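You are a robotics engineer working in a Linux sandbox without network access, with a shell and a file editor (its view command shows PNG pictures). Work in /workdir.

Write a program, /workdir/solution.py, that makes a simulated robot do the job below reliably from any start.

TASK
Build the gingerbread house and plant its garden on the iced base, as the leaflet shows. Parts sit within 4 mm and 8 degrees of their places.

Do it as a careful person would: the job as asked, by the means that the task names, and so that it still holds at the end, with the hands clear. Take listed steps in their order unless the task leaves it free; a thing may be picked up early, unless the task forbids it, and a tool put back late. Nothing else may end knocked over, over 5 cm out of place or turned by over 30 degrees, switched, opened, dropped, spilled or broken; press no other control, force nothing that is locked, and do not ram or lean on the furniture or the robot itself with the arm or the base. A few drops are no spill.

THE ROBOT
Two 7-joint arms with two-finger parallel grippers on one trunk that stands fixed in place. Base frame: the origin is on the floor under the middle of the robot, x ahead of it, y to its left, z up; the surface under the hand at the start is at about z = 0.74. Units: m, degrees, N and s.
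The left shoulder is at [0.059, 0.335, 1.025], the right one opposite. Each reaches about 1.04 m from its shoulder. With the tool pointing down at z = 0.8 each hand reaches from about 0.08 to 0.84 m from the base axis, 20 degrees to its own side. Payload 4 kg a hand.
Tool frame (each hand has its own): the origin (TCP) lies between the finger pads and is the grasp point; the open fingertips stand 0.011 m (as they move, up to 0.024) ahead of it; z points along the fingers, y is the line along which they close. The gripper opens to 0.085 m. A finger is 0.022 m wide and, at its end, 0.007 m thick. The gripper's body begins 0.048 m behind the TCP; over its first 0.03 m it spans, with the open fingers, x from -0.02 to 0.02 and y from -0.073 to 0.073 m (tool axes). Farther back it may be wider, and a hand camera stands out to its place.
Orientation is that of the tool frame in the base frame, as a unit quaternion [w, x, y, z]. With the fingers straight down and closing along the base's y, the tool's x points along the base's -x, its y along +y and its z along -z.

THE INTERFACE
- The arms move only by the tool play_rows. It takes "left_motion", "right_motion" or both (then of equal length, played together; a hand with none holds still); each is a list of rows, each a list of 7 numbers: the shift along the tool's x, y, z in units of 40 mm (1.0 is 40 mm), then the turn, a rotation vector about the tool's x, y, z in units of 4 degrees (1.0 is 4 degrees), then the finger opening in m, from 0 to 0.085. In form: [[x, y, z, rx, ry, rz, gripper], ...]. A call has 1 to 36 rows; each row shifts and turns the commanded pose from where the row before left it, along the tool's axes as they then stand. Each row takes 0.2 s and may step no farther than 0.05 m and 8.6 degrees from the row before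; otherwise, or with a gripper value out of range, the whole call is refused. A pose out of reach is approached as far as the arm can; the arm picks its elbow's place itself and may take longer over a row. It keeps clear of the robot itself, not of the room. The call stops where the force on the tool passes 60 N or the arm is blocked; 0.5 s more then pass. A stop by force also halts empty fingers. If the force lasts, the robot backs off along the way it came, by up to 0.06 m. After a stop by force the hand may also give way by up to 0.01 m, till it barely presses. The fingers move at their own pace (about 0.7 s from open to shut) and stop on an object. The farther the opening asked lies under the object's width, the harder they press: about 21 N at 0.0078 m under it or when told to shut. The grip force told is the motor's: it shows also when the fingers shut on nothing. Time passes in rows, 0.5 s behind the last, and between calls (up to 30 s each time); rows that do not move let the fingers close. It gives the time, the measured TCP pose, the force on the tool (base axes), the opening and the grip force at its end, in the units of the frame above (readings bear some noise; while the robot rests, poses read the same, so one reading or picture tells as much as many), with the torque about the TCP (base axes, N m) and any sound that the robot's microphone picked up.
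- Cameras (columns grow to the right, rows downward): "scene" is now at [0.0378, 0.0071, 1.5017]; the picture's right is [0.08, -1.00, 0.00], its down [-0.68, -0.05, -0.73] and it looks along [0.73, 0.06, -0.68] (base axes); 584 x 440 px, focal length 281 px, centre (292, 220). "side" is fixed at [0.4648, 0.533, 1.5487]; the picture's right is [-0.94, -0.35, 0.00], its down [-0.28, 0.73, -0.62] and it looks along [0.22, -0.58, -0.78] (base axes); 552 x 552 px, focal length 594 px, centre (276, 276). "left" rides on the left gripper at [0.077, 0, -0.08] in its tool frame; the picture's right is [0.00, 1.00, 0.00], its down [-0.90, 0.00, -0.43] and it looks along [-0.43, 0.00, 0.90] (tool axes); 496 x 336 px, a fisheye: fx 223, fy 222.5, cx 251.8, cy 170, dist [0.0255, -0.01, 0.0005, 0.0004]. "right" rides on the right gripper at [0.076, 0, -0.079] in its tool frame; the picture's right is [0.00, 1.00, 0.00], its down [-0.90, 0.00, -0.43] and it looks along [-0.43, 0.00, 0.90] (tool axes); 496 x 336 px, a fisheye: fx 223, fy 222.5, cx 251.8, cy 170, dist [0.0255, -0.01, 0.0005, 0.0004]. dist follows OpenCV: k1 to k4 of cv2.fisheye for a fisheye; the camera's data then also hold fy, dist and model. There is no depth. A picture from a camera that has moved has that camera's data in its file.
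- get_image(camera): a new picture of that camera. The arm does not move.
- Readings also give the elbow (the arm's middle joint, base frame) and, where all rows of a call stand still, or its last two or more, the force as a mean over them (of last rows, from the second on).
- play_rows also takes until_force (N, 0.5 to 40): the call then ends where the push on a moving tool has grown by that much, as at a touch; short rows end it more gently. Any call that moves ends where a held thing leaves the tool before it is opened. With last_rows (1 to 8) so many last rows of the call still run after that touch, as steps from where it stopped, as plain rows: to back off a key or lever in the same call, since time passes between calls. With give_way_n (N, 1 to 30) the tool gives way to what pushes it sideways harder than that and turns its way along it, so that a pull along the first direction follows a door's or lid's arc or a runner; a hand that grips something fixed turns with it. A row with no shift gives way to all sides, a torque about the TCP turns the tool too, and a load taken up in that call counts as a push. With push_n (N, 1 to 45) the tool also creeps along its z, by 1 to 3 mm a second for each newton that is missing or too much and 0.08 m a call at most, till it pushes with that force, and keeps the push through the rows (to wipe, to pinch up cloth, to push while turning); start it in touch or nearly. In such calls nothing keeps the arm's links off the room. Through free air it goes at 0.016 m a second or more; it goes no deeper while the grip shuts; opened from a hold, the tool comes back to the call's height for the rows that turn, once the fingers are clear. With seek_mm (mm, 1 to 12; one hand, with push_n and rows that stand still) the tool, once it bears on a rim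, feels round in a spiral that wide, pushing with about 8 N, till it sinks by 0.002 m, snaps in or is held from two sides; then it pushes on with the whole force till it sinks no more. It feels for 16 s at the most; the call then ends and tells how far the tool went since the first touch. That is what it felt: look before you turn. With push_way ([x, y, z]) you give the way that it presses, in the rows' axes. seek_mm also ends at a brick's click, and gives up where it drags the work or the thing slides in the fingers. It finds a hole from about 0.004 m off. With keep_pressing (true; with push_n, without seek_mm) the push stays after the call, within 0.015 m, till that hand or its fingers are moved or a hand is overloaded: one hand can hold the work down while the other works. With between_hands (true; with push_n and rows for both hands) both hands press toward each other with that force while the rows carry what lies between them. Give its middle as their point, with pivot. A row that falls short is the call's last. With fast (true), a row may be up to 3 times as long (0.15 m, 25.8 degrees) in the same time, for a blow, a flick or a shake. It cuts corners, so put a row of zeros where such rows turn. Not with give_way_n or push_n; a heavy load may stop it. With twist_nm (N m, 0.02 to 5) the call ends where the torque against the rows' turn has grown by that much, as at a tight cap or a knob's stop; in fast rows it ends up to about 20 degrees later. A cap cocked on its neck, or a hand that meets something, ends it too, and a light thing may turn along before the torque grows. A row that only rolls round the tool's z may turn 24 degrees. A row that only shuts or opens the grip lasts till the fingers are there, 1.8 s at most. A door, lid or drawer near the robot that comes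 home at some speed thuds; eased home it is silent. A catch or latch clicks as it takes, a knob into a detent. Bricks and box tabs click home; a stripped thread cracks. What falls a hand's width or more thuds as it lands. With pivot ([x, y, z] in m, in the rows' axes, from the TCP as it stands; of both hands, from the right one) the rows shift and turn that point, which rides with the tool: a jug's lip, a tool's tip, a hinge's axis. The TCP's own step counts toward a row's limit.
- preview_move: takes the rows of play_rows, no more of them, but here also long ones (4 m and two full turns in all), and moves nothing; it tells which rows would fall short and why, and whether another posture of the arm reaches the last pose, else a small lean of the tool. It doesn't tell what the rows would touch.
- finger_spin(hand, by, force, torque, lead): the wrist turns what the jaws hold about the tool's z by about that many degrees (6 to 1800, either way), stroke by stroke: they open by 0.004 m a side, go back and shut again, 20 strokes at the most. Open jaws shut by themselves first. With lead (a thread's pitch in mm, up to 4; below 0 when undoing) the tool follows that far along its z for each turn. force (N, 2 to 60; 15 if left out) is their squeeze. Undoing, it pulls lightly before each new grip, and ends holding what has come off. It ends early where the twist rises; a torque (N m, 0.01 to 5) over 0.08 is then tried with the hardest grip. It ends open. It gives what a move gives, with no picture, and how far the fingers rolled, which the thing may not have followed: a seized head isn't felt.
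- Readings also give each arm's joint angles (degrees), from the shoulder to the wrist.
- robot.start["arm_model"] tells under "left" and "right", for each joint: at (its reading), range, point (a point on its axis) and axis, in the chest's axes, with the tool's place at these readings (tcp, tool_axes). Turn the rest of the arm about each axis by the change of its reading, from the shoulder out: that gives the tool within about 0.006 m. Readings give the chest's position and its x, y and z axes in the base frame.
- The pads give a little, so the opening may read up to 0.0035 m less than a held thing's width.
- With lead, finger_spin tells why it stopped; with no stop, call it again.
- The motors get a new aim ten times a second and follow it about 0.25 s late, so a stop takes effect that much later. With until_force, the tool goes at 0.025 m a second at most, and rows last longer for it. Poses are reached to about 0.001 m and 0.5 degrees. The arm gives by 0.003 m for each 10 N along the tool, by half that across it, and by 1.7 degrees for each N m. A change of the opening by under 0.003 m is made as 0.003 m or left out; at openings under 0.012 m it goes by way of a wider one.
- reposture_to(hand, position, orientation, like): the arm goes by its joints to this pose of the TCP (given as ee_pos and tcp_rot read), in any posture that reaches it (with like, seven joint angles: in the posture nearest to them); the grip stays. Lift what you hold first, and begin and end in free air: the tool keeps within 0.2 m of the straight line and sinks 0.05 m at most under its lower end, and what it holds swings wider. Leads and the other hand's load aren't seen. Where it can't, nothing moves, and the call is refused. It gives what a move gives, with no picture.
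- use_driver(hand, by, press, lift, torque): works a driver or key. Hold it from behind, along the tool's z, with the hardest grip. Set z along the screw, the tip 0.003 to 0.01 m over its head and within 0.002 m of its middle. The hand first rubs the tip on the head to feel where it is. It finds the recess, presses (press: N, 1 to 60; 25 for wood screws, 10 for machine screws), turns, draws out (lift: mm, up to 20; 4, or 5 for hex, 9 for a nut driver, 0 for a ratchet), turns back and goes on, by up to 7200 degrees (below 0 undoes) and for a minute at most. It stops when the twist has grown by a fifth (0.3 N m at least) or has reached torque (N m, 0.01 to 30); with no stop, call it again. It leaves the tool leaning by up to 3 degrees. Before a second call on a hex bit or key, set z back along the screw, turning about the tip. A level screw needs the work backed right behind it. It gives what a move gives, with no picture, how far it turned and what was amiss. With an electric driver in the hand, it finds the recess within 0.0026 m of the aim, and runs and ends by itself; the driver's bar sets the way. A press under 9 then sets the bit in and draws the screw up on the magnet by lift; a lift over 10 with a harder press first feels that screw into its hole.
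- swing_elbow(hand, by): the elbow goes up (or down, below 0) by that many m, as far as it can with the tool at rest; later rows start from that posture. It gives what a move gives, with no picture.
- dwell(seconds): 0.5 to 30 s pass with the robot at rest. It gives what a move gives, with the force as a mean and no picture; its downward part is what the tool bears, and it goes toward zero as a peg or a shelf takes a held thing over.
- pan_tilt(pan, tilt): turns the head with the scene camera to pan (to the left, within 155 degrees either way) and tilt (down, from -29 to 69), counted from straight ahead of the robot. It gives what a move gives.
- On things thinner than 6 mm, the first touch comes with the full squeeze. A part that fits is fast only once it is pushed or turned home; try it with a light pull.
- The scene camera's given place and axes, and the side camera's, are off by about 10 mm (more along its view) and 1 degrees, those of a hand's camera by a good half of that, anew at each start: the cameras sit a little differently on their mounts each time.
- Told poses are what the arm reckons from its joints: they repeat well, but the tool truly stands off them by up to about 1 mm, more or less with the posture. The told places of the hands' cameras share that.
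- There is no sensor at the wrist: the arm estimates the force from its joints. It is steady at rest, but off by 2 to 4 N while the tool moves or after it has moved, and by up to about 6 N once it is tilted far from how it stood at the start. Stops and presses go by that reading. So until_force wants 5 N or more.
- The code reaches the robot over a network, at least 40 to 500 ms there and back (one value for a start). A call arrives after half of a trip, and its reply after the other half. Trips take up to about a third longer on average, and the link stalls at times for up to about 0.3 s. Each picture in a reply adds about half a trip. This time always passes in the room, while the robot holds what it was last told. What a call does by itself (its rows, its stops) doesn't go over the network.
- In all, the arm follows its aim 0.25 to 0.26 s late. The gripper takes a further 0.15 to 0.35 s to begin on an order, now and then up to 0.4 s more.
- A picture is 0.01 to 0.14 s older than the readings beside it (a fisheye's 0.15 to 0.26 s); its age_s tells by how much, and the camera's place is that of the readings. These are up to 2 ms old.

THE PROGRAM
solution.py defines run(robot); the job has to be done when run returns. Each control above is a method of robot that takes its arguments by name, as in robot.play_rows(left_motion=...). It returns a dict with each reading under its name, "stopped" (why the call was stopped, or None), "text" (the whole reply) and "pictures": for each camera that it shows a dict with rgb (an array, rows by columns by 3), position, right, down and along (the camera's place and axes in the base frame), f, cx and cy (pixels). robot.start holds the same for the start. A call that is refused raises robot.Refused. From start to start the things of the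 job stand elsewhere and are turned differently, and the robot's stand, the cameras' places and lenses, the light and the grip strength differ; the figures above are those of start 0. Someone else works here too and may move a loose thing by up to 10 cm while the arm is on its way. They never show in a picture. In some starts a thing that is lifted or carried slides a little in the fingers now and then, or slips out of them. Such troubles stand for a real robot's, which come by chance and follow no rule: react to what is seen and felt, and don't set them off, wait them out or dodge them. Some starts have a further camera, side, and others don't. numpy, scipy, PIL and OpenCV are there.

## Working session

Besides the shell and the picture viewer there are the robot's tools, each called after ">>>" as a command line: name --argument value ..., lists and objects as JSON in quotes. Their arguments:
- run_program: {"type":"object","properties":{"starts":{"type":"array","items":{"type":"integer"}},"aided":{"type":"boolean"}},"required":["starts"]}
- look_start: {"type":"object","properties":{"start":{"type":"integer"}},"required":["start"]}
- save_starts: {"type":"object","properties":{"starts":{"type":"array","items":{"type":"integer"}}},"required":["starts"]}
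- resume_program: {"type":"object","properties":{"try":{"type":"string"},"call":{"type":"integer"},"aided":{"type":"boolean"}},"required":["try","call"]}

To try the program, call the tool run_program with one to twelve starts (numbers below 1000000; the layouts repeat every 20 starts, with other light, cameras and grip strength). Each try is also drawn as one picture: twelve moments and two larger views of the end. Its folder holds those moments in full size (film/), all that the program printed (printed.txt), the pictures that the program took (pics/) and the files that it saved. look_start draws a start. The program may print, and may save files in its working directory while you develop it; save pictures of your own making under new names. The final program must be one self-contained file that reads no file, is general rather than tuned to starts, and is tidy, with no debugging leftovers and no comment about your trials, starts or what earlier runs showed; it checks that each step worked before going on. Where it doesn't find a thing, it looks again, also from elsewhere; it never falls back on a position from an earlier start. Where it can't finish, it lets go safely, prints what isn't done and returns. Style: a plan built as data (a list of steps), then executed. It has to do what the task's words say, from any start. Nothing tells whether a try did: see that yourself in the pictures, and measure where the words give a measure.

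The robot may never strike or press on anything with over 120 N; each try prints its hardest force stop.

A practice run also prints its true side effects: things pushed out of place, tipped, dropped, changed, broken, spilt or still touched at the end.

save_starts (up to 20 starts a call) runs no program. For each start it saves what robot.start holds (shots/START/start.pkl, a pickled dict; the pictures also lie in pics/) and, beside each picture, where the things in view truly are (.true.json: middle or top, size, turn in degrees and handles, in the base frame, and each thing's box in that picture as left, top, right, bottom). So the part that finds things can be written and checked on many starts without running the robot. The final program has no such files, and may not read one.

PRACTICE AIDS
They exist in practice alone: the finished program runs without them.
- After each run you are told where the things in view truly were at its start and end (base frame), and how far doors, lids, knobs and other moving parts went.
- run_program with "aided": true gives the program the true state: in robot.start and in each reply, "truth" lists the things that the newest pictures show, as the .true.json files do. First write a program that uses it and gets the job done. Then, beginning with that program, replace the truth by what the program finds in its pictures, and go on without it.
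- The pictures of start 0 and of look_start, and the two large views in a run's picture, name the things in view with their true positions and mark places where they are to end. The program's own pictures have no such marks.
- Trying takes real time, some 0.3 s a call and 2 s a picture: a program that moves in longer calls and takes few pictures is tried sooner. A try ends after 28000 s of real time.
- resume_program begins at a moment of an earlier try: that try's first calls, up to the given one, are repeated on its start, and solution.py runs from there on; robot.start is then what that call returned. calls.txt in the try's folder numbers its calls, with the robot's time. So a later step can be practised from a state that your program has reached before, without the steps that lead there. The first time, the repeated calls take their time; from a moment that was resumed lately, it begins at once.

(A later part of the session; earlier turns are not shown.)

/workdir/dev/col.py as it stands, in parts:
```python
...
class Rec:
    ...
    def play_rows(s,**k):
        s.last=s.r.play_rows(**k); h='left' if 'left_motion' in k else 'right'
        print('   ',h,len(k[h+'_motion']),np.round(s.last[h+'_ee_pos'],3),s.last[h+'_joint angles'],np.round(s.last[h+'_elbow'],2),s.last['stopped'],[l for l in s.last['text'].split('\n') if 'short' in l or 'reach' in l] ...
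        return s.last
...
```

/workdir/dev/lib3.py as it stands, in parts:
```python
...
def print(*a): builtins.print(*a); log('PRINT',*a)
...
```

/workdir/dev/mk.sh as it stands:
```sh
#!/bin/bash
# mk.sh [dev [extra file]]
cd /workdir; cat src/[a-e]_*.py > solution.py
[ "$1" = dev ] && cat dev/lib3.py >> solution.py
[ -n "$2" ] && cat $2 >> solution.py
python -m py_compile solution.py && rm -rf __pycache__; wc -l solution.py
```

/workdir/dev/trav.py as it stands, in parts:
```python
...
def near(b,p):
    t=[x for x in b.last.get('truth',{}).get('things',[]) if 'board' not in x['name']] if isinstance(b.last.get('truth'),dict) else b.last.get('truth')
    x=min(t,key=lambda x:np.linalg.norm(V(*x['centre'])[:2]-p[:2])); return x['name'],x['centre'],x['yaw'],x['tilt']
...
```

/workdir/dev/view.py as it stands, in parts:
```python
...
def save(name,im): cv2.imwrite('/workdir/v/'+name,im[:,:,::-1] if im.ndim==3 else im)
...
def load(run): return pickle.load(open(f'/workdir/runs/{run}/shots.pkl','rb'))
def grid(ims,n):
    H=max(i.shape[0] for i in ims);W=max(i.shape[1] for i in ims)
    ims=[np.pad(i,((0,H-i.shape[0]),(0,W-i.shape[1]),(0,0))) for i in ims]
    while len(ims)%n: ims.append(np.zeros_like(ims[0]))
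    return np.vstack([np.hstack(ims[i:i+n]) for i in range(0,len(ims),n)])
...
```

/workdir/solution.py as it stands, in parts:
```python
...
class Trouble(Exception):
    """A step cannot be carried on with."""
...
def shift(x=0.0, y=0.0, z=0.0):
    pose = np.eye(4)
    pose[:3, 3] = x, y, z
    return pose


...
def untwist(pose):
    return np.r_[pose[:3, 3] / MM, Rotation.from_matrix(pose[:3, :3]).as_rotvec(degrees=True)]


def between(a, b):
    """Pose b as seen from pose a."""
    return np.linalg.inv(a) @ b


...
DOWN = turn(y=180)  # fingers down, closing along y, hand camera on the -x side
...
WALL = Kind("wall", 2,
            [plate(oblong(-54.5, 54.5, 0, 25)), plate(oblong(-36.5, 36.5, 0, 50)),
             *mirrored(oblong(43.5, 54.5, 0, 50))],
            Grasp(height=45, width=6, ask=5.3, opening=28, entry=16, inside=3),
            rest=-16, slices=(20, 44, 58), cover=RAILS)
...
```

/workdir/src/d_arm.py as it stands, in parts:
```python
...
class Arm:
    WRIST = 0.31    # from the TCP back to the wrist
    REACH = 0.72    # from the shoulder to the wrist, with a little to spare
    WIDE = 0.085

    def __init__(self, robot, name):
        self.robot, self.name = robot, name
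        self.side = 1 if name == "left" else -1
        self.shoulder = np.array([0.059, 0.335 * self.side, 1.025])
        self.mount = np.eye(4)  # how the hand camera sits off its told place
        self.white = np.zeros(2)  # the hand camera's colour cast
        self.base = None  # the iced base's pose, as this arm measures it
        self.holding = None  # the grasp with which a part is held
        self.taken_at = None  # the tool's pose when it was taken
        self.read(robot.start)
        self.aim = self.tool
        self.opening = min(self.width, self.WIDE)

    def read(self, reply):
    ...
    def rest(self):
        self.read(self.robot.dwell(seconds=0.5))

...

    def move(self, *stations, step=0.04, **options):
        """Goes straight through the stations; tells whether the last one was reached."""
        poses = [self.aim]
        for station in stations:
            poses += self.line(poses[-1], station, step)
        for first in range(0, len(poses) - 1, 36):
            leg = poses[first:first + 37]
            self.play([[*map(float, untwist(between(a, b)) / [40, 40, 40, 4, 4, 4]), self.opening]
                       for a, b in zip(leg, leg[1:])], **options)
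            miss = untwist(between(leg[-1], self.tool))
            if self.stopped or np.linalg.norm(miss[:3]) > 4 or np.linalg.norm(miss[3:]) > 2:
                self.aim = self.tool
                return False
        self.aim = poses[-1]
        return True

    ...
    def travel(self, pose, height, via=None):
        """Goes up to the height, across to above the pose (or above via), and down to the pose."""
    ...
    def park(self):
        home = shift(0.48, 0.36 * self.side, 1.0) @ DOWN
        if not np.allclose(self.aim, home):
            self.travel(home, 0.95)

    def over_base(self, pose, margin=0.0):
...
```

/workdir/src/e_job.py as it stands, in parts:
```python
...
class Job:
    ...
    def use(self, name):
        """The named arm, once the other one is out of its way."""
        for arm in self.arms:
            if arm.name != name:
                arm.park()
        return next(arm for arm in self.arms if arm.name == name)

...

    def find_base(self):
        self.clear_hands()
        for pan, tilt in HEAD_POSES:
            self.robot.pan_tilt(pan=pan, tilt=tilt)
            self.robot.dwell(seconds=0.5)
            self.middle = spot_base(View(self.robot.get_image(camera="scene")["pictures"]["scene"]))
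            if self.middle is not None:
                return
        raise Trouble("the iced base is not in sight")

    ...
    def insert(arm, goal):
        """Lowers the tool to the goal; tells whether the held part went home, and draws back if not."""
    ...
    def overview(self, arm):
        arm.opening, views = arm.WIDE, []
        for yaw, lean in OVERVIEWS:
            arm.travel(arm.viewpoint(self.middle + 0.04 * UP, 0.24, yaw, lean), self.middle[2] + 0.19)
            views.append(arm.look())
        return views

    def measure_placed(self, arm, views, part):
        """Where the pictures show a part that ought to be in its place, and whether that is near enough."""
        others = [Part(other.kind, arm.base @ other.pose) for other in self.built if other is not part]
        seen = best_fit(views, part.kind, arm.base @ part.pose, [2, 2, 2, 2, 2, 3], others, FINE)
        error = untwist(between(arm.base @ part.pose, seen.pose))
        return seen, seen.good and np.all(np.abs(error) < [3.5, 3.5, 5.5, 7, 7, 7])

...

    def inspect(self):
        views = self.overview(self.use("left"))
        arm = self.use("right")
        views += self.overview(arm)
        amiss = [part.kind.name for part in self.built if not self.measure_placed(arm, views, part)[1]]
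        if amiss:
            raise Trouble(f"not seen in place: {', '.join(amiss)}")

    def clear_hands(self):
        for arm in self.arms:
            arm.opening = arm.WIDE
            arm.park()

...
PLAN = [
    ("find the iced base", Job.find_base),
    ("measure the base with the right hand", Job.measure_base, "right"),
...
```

```bash
cd /workdir && for r in runs/024* runs/025* runs/028*; do sed -n '/check the whole/,$p' $r/log.txt | grep -E 'fit' | awk '{printf "%s:%s ", substr($3,1,2), $0}' | grep -oE '(wa|ga|ro|st|tr|lo|to):|[01]\.[0-9]+/[0-9]+' | tr -d '\n' | sed -E 's/([a-z]{2}:)/ \1/g'; echo; done | cut -c1-200; sed -n '/check the whole/,$p' runs/028_start121/log.txt | head -4
```

```text
 wa:0.89/56 wa:0.81/62 ga:0.81/119 ga:0.74/142 ro:0.81/515 ro:0.75/525 st:0.79/543 tr:0.94/134 tr:0.90/135 tr:0.85/122 lo:0.95/127 lo:0.95/131 to:0.84/121 to:0.91/131
 wa:0.94/48 wa:0.76/58 ga:0.80/121 ga:0.77/144 ro:0.74/514 ro:0.73/528 st:0.77/536 tr:0.90/136 tr:0.92/131 tr:0.87/117 lo:0.94/131 lo:0.97/130 to:0.85/123 to:0.90/134
 wa:0.93/43 wa:0.66/64 ga:0.73/113 ga:0.64/142 ro:0.70/502 ro:0.68/514 st:0.65/527 tr:0.88/133 tr:0.94/131 tr:0.79/120 lo:0.91/128 lo:0.91/129 to:0.87/118 to:0.89/132
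 wa:0.96/52 wa:0.79/63 ga:0.70/119 ga:0.70/148 ro:0.75/496 ro:0.73/538 st:0.73/542 tr:0.87/135 tr:0.88/136 tr:0.82/121 lo:0.86/136 lo:0.88/130 to:0.88/120 to:0.90/139
 wa:0.75/56 wa:0.91/53 ga:0.74/113 ga:0.70/131 ro:0.76/499 ro:0.68/483 st:0.71/508 tr:0.89/127 tr:0.92/129 tr:0.90/118 lo:0.94/126 lo:0.91/128 to:0.87/120 to:0.88/130
 wa:0.80/59 wa:0.88/52 ga:0.79/122 ga:0.80/148 ro:0.76/528 ro:0.75/540 st:0.76/557 tr:0.92/133 tr:0.93/137 tr:0.87/117 lo:0.90/134 lo:0.95/132 to:0.86/122 to:0.92/136
 wa:0.69/59 wa:0.55/58 ga:0.76/111 ga:0.61/141 ro:0.71/501 ro:0.65/501 st:0.64/517 tr:0.87/131 tr:0.91/128 tr:0.88/116 lo:0.91/128 lo:0.89/126 to:0.84/114 to:0.85/132
 wa:0.88/51 wa:0.77/57 ga:0.83/117 ga:0.74/140 ro:0.77/513 ro:0.75/513 st:0.74/534 tr:0.92/132 tr:0.94/134 tr:0.85/121 lo:0.97/130 lo:0.97/130 to:0.85/123 to:0.89/132
 wa:0.85/53 wa:0.81/64 ga:0.73/113 ga:0.67/144 ro:0.71/498 ro:0.71/504 st:0.73/533 tr:0.91/132 tr:0.89/132 tr:0.85/119 lo:0.93/126 lo:0.94/126 to:0.88/120 to:0.90/132
 wa:0.85/46 wa:0.72/67 ga:0.78/123 ga:0.70/145 ro:0.77/542 ro:0.72/548 st:0.77/561 tr:0.95/129 tr:0.90/138 tr:0.85/122 lo:0.99/134 lo:0.91/137 to:0.86/116 to:0.88/137
 wa:0.78/46 wa:0.71/66 ga:0.74/122 ga:0.72/142 ro:0.77/510 ro:0.74/536 st:0.69/541 tr:0.89/132 tr:0.85/135 tr:0.77/123 lo:0.88/130 lo:0.87/132 to:0.84/117 to:0.84/134
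 wa:0.88/49 wa:0.79/53 ga:0.69/121 ga:0.71/146 ro:0.69/524 ro:0.71/544 st:0.72/553 tr:0.87/135 tr:0.85/135 tr:0.80/120 lo:0.94/136 lo:0.93/134 to:0.87/126 to:0.88/137
 wa:0.88/49 wa:0.86/49 ga:0.81/115 ga:0.73/145 ro:0.76/519 ro:0.77/532 st:0.74/533 tr:0.92/133 tr:0.94/127 tr:0.90/112 lo:0.95/131 lo:0.93/131 to:0.85/124 to:0.90/133
 wa:0.72/54 wa:0.81/54 ga:0.78/115 ga:0.75/139 ro:0.76/523 ro:0.72/519 st:0.79/530 tr:0.86/132 tr:0.93/134 tr:0.87/119 lo:0.95/129 lo:0.90/130 to:0.85/123 to:0.88/133
 wa:0.86/49 wa:0.88/57 ga:0.79/117 ga:0.80/143 ro:0.75/552 ro:0.73/525 st:0.77/540 tr:0.95/132 tr:0.97/135 tr:0.90/129 lo:0.96/134 lo:0.93/133 to:0.86/115 to:0.90/137
 wa:0.89/47 wa:0.77/61 ga:0.83/118 ga:0.74/144 ro:0.78/537 ro:0.77/534 st:0.78/543 tr:0.89/134 tr:0.96/132 tr:0.84/117 lo:0.95/130 lo:0.93/132 to:0.89/120 to:0.92/133
 wa:0.82/60 wa:0.67/51 ga:0.72/119 ga:0.68/142 ro:0.73/524 ro:0.69/517 st:0.73/541 tr:0.87/135 tr:0.83/132 tr:0.88/113 lo:0.94/129 lo:0.87/131 to:0.80/127 to:0.86/132
== check the whole #739 t=0
    fit measure_placed wall [115, 116, 117, 118, 119, 120] [ 1.8  1.1 -2.2  2.0 -1.7  1.4] 0.82/60 err[ 2.5  1.8 -2.6] tilt0
    fit measure_placed wall [115, 116, 117, 118, 119, 120] [ 1.3 -1.3  1.3 -0.9 -0.7 -0.8] 0.67/51 err[ 1.6 -1.4  1.0] tilt0
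    fit measure_placed gable [115, 116, 117, 118, 119, 120] [-0.9  1.3 -1.3  0.1 -0.1 -0.6] 0.72/119 err[-1.0  1.4 -1.3] tilt0
```

```bash
cd /workdir && cat dev/view.py; python - <<'E'
import sys; sys.path.insert(0,'dev')
from view import *
import glob,cv2
ims=[]
for r in ('035_start130',):
    F=sorted(f for f in glob.glob(f'runs/{r}/pics/*.png'))[-6:]
    ims+=[cv2.imread(f)[...,::-1] for f in F]
save('insp',grid(ims,3))
E
```

```text
import pickle, numpy as np, cv2
def project(pic, P):
    P=np.atleast_2d(P)-pic['position']
    X=P@pic['right'];Y=P@pic['down'];Z=P@pic['along']
    if pic.get('model')=='fisheye':
        r=np.hypot(X,Y); th=np.arctan2(r,Z); k=pic['dist']; t2=th*th
        td=th*(1+t2*(k[0]+t2*(k[1]+t2*(k[2]+t2*k[3])))); s=td/np.maximum(r,1e-12)
        return np.c_[pic['cx']+pic['f']*X*s, pic['cy']+pic['fy']*Y*s]
    return np.c_[pic['cx']+pic['f']*X/Z, pic['cy']+pic['f']*Y/Z]
def rays(pic, uv):
    uv=np.atleast_2d(np.array(uv,float))
    x=(uv[:,0]-pic['cx'])/pic['f']; y=(uv[:,1]-pic['cy'])/pic.get('fy',pic['f'])
    if pic.get('model')=='fisheye':
        td=np.hypot(x,y); th=td.copy(); k=pic['dist']
        for _ in range(8):
            t2=th*th; th=td/(1+t2*(k[0]+t2*(k[1]+t2*(k[2]+t2*k[3]))))
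        s=np.sin(th)/np.maximum(td,1e-12); v=np.c_[x*s,y*s,np.cos(th)]
    else:
        v=np.c_[x,y,np.ones_like(x)]; v/=np.linalg.norm(v,axis=1)[:,None]
    return v@np.array([pic['right'],pic['down'],pic['along']])
def rectify(pic, o, u, v, w, h, res):
    """o: top-left point; u: picture right, v: picture down"""
    a,b=np.meshgrid(np.arange(int(w/res))*res,np.arange(int(h/res))*res)
    P=np.array(o)+a[...,None]*np.array(u)+b[...,None]*np.array(v)
    uv=project(pic,P.reshape(-1,3)).reshape(a.shape+(2,)).astype(np.float32)
    return cv2.remap(pic['rgb'],uv[...,0],uv[...,1],cv2.INTER_CUBIC)
def save(name,im): cv2.imwrite('/workdir/v/'+name,im[:,:,::-1] if im.ndim==3 else im)
def up(im,k): return cv2.resize(im,None,fx=k,fy=k,interpolation=cv2.INTER_CUBIC)
def load(run): return pickle.load(open(f'/workdir/runs/{run}/shots.pkl','rb'))
def grid(ims,n):
    H=max(i.shape[0] for i in ims);W=max(i.shape[1] for i in ims)
    ims=[np.pad(i,((0,H-i.shape[0]),(0,W-i.shape[1]),(0,0))) for i in ims]
    while len(ims)%n: ims.append(np.zeros_like(ims[0]))
    return np.vstack([np.hstack(ims[i:i+n]) for i in range(0,len(ims),n)])
def tri(obs):
    A=np.zeros((3,3));b=np.zeros(3)
    for pic,uv in obs:
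        d=rays(pic,uv)[0];M=np.eye(3)-np.outer(d,d);A+=M;b+=M@pic['position']
    return np.linalg.solve(A,b)
def onz(pic,uv,z):
    d=rays(pic,uv); return pic['position']+d*((z-pic['position'][2])/d[:,2])[:,None]Traceback (most recent call last):
  File "<stdin>", line 8, in <module>
  File "/workdir/dev/view.py", line 27, in save
    def save(name,im): cv2.imwrite('/workdir/v/'+name,im[:,:,::-1] if im.ndim==3 else im)
                       ~~~~~~~~~~~^^^^^^^^^^^^^^^^^^^^^^^^^^^^^^^^^^^^^^^^^^^^^^^^^^^^^^^
cv2.error: OpenCV(4.12.0) /io/opencv/modules/imgcodecs/src/loadsave.cpp:1051: error: (-2:Unspecified error) could not find a writer for the specified extension in function 'imwrite_'
```

```bash
cd /workdir && python - <<'E'
import sys; sys.path.insert(0,'dev')
from view import *
import glob,cv2
ims=[]
for r in ('035_start130',):
    F=sorted(f for f in glob.glob(f'runs/{r}/pics/*.png'))[-6:]
    ims+=[cv2.imread(f)[...,::-1] for f in F]
save('insp.png',grid(ims,3))
E
```

```text
(no output)
```

View /workdir/v/insp.png

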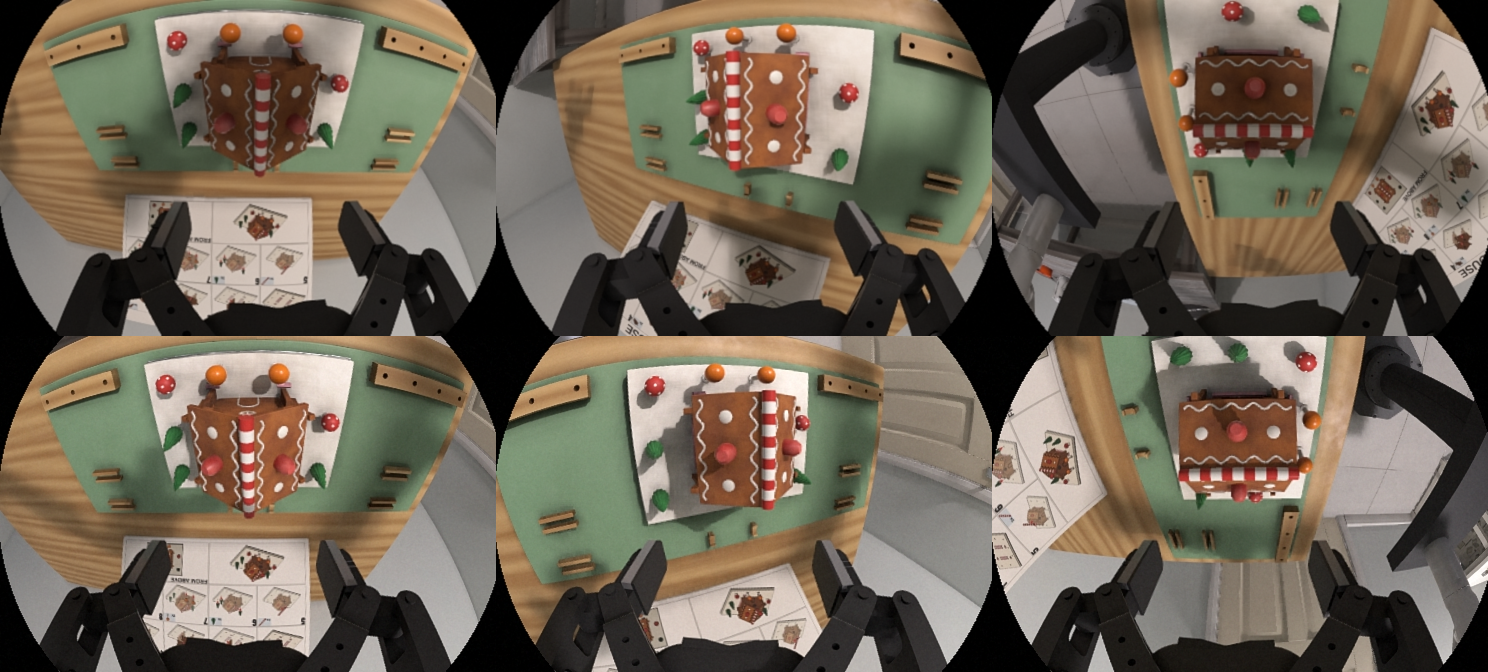

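View /workdir/start0/pics/000_side.png

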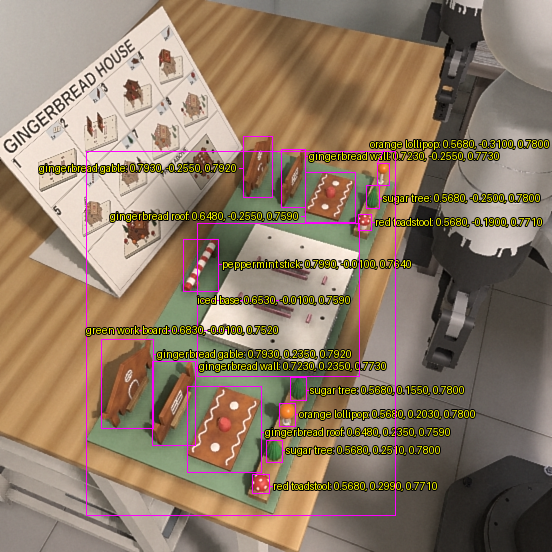

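```bash
cd /workdir && cut -c1-250 runs/035_start138/printed.txt; tail -14 runs/035_start138/calls.txt | tr '\n' ';'; cut -c1-200 runs/037_start138/printed.txt; ls runs/035_start138/pics | tail -4; python -c "
import json,glob
for f in sorted(glob.glob('runs/035_start138/pics/*.json'))[-3:]: d=json.load(open(f)); print(f[-16:],d['position'])"
```

```text
Stopped at 'peppermint stick on the ridge': the right arm did not get to [ 0.736 -0.02   0.889]. Not done: peppermint stick on the ridge; first tree; second tree; third tree; right lollipop; left lollipop; left toadstool; right toadstool; check the w
382 620.0 s play_rows;383 621.7 s play_rows;384 623.4 s play_rows;385 625.5 s play_rows;386 626.8 s dwell;387 627.2 s get_image;388 629.0 s play_rows;389 630.4 s dwell;390 630.8 s get_image;391 633.1 s play_rows;392 634.1 s play_rows;393 635.1 s play_rows;394 636.4 s play_rows;395 640.2 s play_rows;time: 634.1
left_ee_pos: [0.4787, 0.3592, 1.0016]
left_tcp_rot: [-0.002, -0.002, 1.0, 0.0]
left_ft_force: [0.3, -0.1, 1.7]
left_wrist_torque: [0.08, -0.09, 0.06]
left_grip_width: 0.0599
left_grip_force: 0.0
left_joint angles: [-35.3, 23.7, -44.8, 92.5, 17.4, 71.2, 166.9]
left_elbow: [0.1909, 0.4309, 1.4121]
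right_ee_pos: [0.7346, -0.0203, 0.8851]
right_tcp_rot: [-0.099, 0.676, 0.701, 0.206]
right_ft_force: [-0.7, -0.9, 1.5]
right_wrist_torque: [0.03, -0.05, 0.25]
right_grip_width: 0.0596
right_grip_force: 0.0
right_joint angles: [8.2, 59.2, -21.5, 48.5, -3.3, 58.2, 76.3]
right_elbow: [0.417, -0.2839, 1.2421]
right joints allow a turn about the tool's z of: [270.0, -110.0]
chest position: [0.0, -0.0001, 1.0248]
chest axes: [[1.0, 0.0, 0.0], [0.0, 1.0, 0.0], [0.0, 0.0, 1.0]]
head pan, tilt: [0.0, 48.0]
[[0.4787, 0.3592, 1.0016], [-0.002, -0.002, 1.0, 0.0], [0.7347, -0.0205, 0.8855], [-0.098, 0.676, 0.701, 0.206]]
[[0.4787, 0.3592, 1.0016], [-0.002, -0.002, 1.0, 0.0], [0.7347, -0.0204, 0.8855], [-0.098, 0.676, 0.701, 0.206]]
[[0.4787, 0.3592, 1.0016], [-0.002, -0.002, 1.0, 0.0], [0.7347, -0.0204, 0.8855], [-0.098, 0.676, 0.701, 0.206]]
432_right.json
432_right.png
435_right.json
435_right.png
s/421_right.json [0.6515, -0.0385, 0.9883]
s/432_right.json [0.6507, -0.0385, 1.0248]
s/435_right.json [0.5911, -0.0383, 1.0442]
```

```bash
cd /workdir && cat > dev/x4.py <<'E'

def run(robot):
    def show(r): print(r['time'],r['right_ee_pos'],r['right_tcp_rot'],r['right_ft_force'],r['stopped'],[l for l in r['text'].split('\n') if 'reach' in l])
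    show(robot.start); show(robot.dwell(seconds=.5)); show(robot.dwell(seconds=.5))
    for dz in (0,-0.1,-0.1,0.2):
        show(robot.play_rows(right_motion=[[0,0,dz,0,0,0,0.06]])); show(robot.dwell(seconds=.5))
E
dev/mk.sh x dev/x4.py
```

```text
1071 solution.py
```

>>> resume_program --try "035_start138" --call 391

```text
start 138: the program ran to its end; ended at 646 s after 10 calls; force stops 0; side effects: none; picture: runs/043_start138/film.png
truly, at the start (base frame, m): gingerbread wall middle [0.723, 0.235, 0.773], turned -90.0 degrees; gingerbread gable middle [0.793, 0.235, 0.792], turned -90.0 degrees; gingerbread roof middle [0.648, 0.235, 0.759], turned 0.0 degrees; gingerbread wall middle [0.723, -0.255, 0.773], turned -90.0 degrees; gingerbread gable middle [0.793, -0.255, 0.792], turned -90.0 degrees; gingerbread roof middle [0.648, -0.255, 0.759], turned 0.0 degrees; peppermint stick middle [0.799, -0.01, 0.764], turned 0.0 degrees; sugar tree middle [0.568, 0.155, 0.78], turned -90.0 degrees; sugar tree middle [0.568, 0.251, 0.78], turned -90.0 degrees; sugar tree middle [0.568, -0.25, 0.78], turned -90.0 degrees; orange lollipop middle [0.568, 0.203, 0.78], turned -90.0 degrees; orange lollipop middle [0.568, -0.31, 0.78], turned -90.0 degrees; red toadstool middle [0.568, 0.299, 0.771], turned -90.0 degrees; red toadstool middle [0.568, -0.19, 0.771], turned -90.0 degrees; iced base middle [0.653, -0.01, 0.759], turned -90.0 degrees; green work board middle [0.683, -0.01, 0.752], turned -90.0 degrees
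truly, at the end (base frame, m): gingerbread wall middle [0.653, 0.03, 0.789], turned 180.0 degrees; gingerbread gable middle [0.613, -0.011, 0.808], turned -90.0 degrees; gingerbread roof middle [0.652, 0.024, 0.842], turned 90.0 degrees; gingerbread wall middle [0.653, -0.05, 0.789], turned 0.0 degrees; gingerbread gable middle [0.693, -0.011, 0.808], turned -90.0 degrees; gingerbread roof middle [0.652, -0.046, 0.842], turned -90.0 degrees; peppermint stick middle [0.799, -0.01, 0.764], turned 0.0 degrees; sugar tree middle [0.568, 0.155, 0.78], turned -90.0 degrees; sugar tree middle [0.568, 0.251, 0.78], turned -90.0 degrees; sugar tree middle [0.568, -0.25, 0.78], turned -90.0 degrees; orange lollipop middle [0.568, 0.203, 0.78], turned -90.0 degrees; orange lollipop middle [0.568, -0.31, 0.78], turned -90.0 degrees; red toadstool middle [0.568, 0.299, 0.771], turned -90.0 degrees; red toadstool middle [0.568, -0.19, 0.771], turned -90.0 degrees; green work board middle [0.683, -0.01, 0.752], turned -90.0 degrees; iced base middle [0.653, -0.01, 0.759], turned -90.0 degrees
633.1 [0.7376, -0.0193, 0.8931] [-0.098, 0.676, 0.701, 0.208] [0.7, -0.9, 1.3] None []
634.4 [0.7361, -0.0197, 0.8902] [-0.098, 0.676, 0.701, 0.206] [0.1, 0.4, 0.2] None []
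635.8 [0.7361, -0.0197, 0.8902] [-0.098, 0.676, 0.701, 0.206] [-0.1, 0.3, 0.2] None []
636.8 [0.7361, -0.0197, 0.8902] [-0.098, 0.676, 0.701, 0.206] [0.1, 0.5, 0.2] None []
638.2 [0.7361, -0.0197, 0.8902] [-0.098, 0.676, 0.701, 0.206] [0.1, 0.5, 0.2] None []
639.2 [0.7358, -0.0214, 0.8936] [-0.098, 0.676, 0.701, 0.206] [0.3, -0.3, -1.1] None []
640.5 [0.7357, -0.0213, 0.8935] [-0.098, 0.676, 0.701, 0.206] [0.3, -0.3, -0.9] None []
641.6 [0.7348, -0.0234, 0.8978] [-0.098, 0.676, 0.701, 0.206] [-0.7, 0.7, -0.1] None []
643.0 [0.7349, -0.0233, 0.8974] [-0.098, 0.676, 0.701, 0.206] [-0.8, 0.7, -0.4] None []
644.0 [0.7367, -0.0199, 0.8904] [-0.098, 0.676, 0.701, 0.206] [-0.9, -0.1, -0.3] None []
645.3 [0.7364, -0.02, 0.8902] [-0.098, 0.676, 0.701, 0.206] [-1.0, 0.0, -0.7] None []
```

```bash
cd /workdir && python - <<'E'
import re
def sub(f,a,b):
    s=open(f).read(); assert s.count(a)==1,(f,a); open(f,'w').write(s.replace(a,b))
sub('src/d_arm.py','''    def move(self, *stations, step=0.04, **options):''','''    def near(self, pose):
        miss = untwist(between(pose, self.tool))
        return np.linalg.norm(miss[:3]) < 5 and np.linalg.norm(miss[3:]) < 2

    def move(self, *stations, step=0.04, **options):''')
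sub('src/d_arm.py','''            miss = untwist(between(leg[-1], self.tool))
            if self.stopped or np.linalg.norm(miss[:3]) > 4 or np.linalg.norm(miss[3:]) > 2:
''','''            if not self.stopped and not self.near(leg[-1]):
                self.rest()  # the arm lags behind its aim
            if self.stopped or not self.near(leg[-1]):
''')
sub('src/d_arm.py','''    WIDE = 0.085
''','''    WIDE = 0.085
    ELBOW_UP = [-35, 24, -45, 92, 17, 71, 167]  # the joint angles from which the whole board is in reach
''')
sub('src/d_arm.py','''        self.mount = np.eye(4)''','''        self.home = shift(0.48, 0.36 * self.side, 1.0) @ DOWN
        self.mount = np.eye(4)''')
sub('src/d_arm.py','''        home = shift(0.48, 0.36 * self.side, 1.0) @ DOWN
        if not np.allclose(self.aim, home):
            self.travel(home, 0.95)
''','''        if not np.allclose(self.aim, self.home):
            self.travel(self.home, 0.95)

    def raise_elbow(self):
        self.park()
        self.read(self.robot.reposture_to(hand=self.name, position=self.home[:3, 3].tolist(),
                                          orientation=[0, 0, 1, 0], like=self.ELBOW_UP))
        if self.stopped:
            raise Trouble(f"the {self.name} arm was stopped: {self.stopped}")
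''')
sub('src/e_job.py','''    def find_base(self):
        self.clear_hands()
''','''    def get_ready(self):
        self.clear_hands()
        for arm in self.arms:
            with suppress(self.robot.Refused):  # the posture that it has may still do
                arm.raise_elbow()

    def find_base(self):
''')
s=open('src/e_job.py').read()
a=s.index('    def inspect(self):'); b=s.index('    def clear_hands')
s=s[:a]+'''    def inspect(self):
        """Looks at every part once more, but for the walls, which are hidden under the parts that they bear."""
        amiss = [part for part in self.built if part.kind is not WALL]
        for hand in ("right", "left"):
            arm = self.use(hand)
            views = self.overview(arm)
            amiss = [part for part in amiss if not self.measure_placed(arm, views, part)[1]]
            if not amiss:
                return
        raise Trouble(f"not seen in place: {', '.join(part.kind.name for part in amiss)}")

'''+s[b:]
s=s.replace('''    ("find the iced base", Job.find_base),''','''    ("bring the arms into their working posture", Job.get_ready),
    ("find the iced base", Job.find_base),''')
open('src/e_job.py','w').write(s)
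E
dev/mk.sh; cp solution.py dev/sol_v3.py
```

```text
1087 solution.py
```

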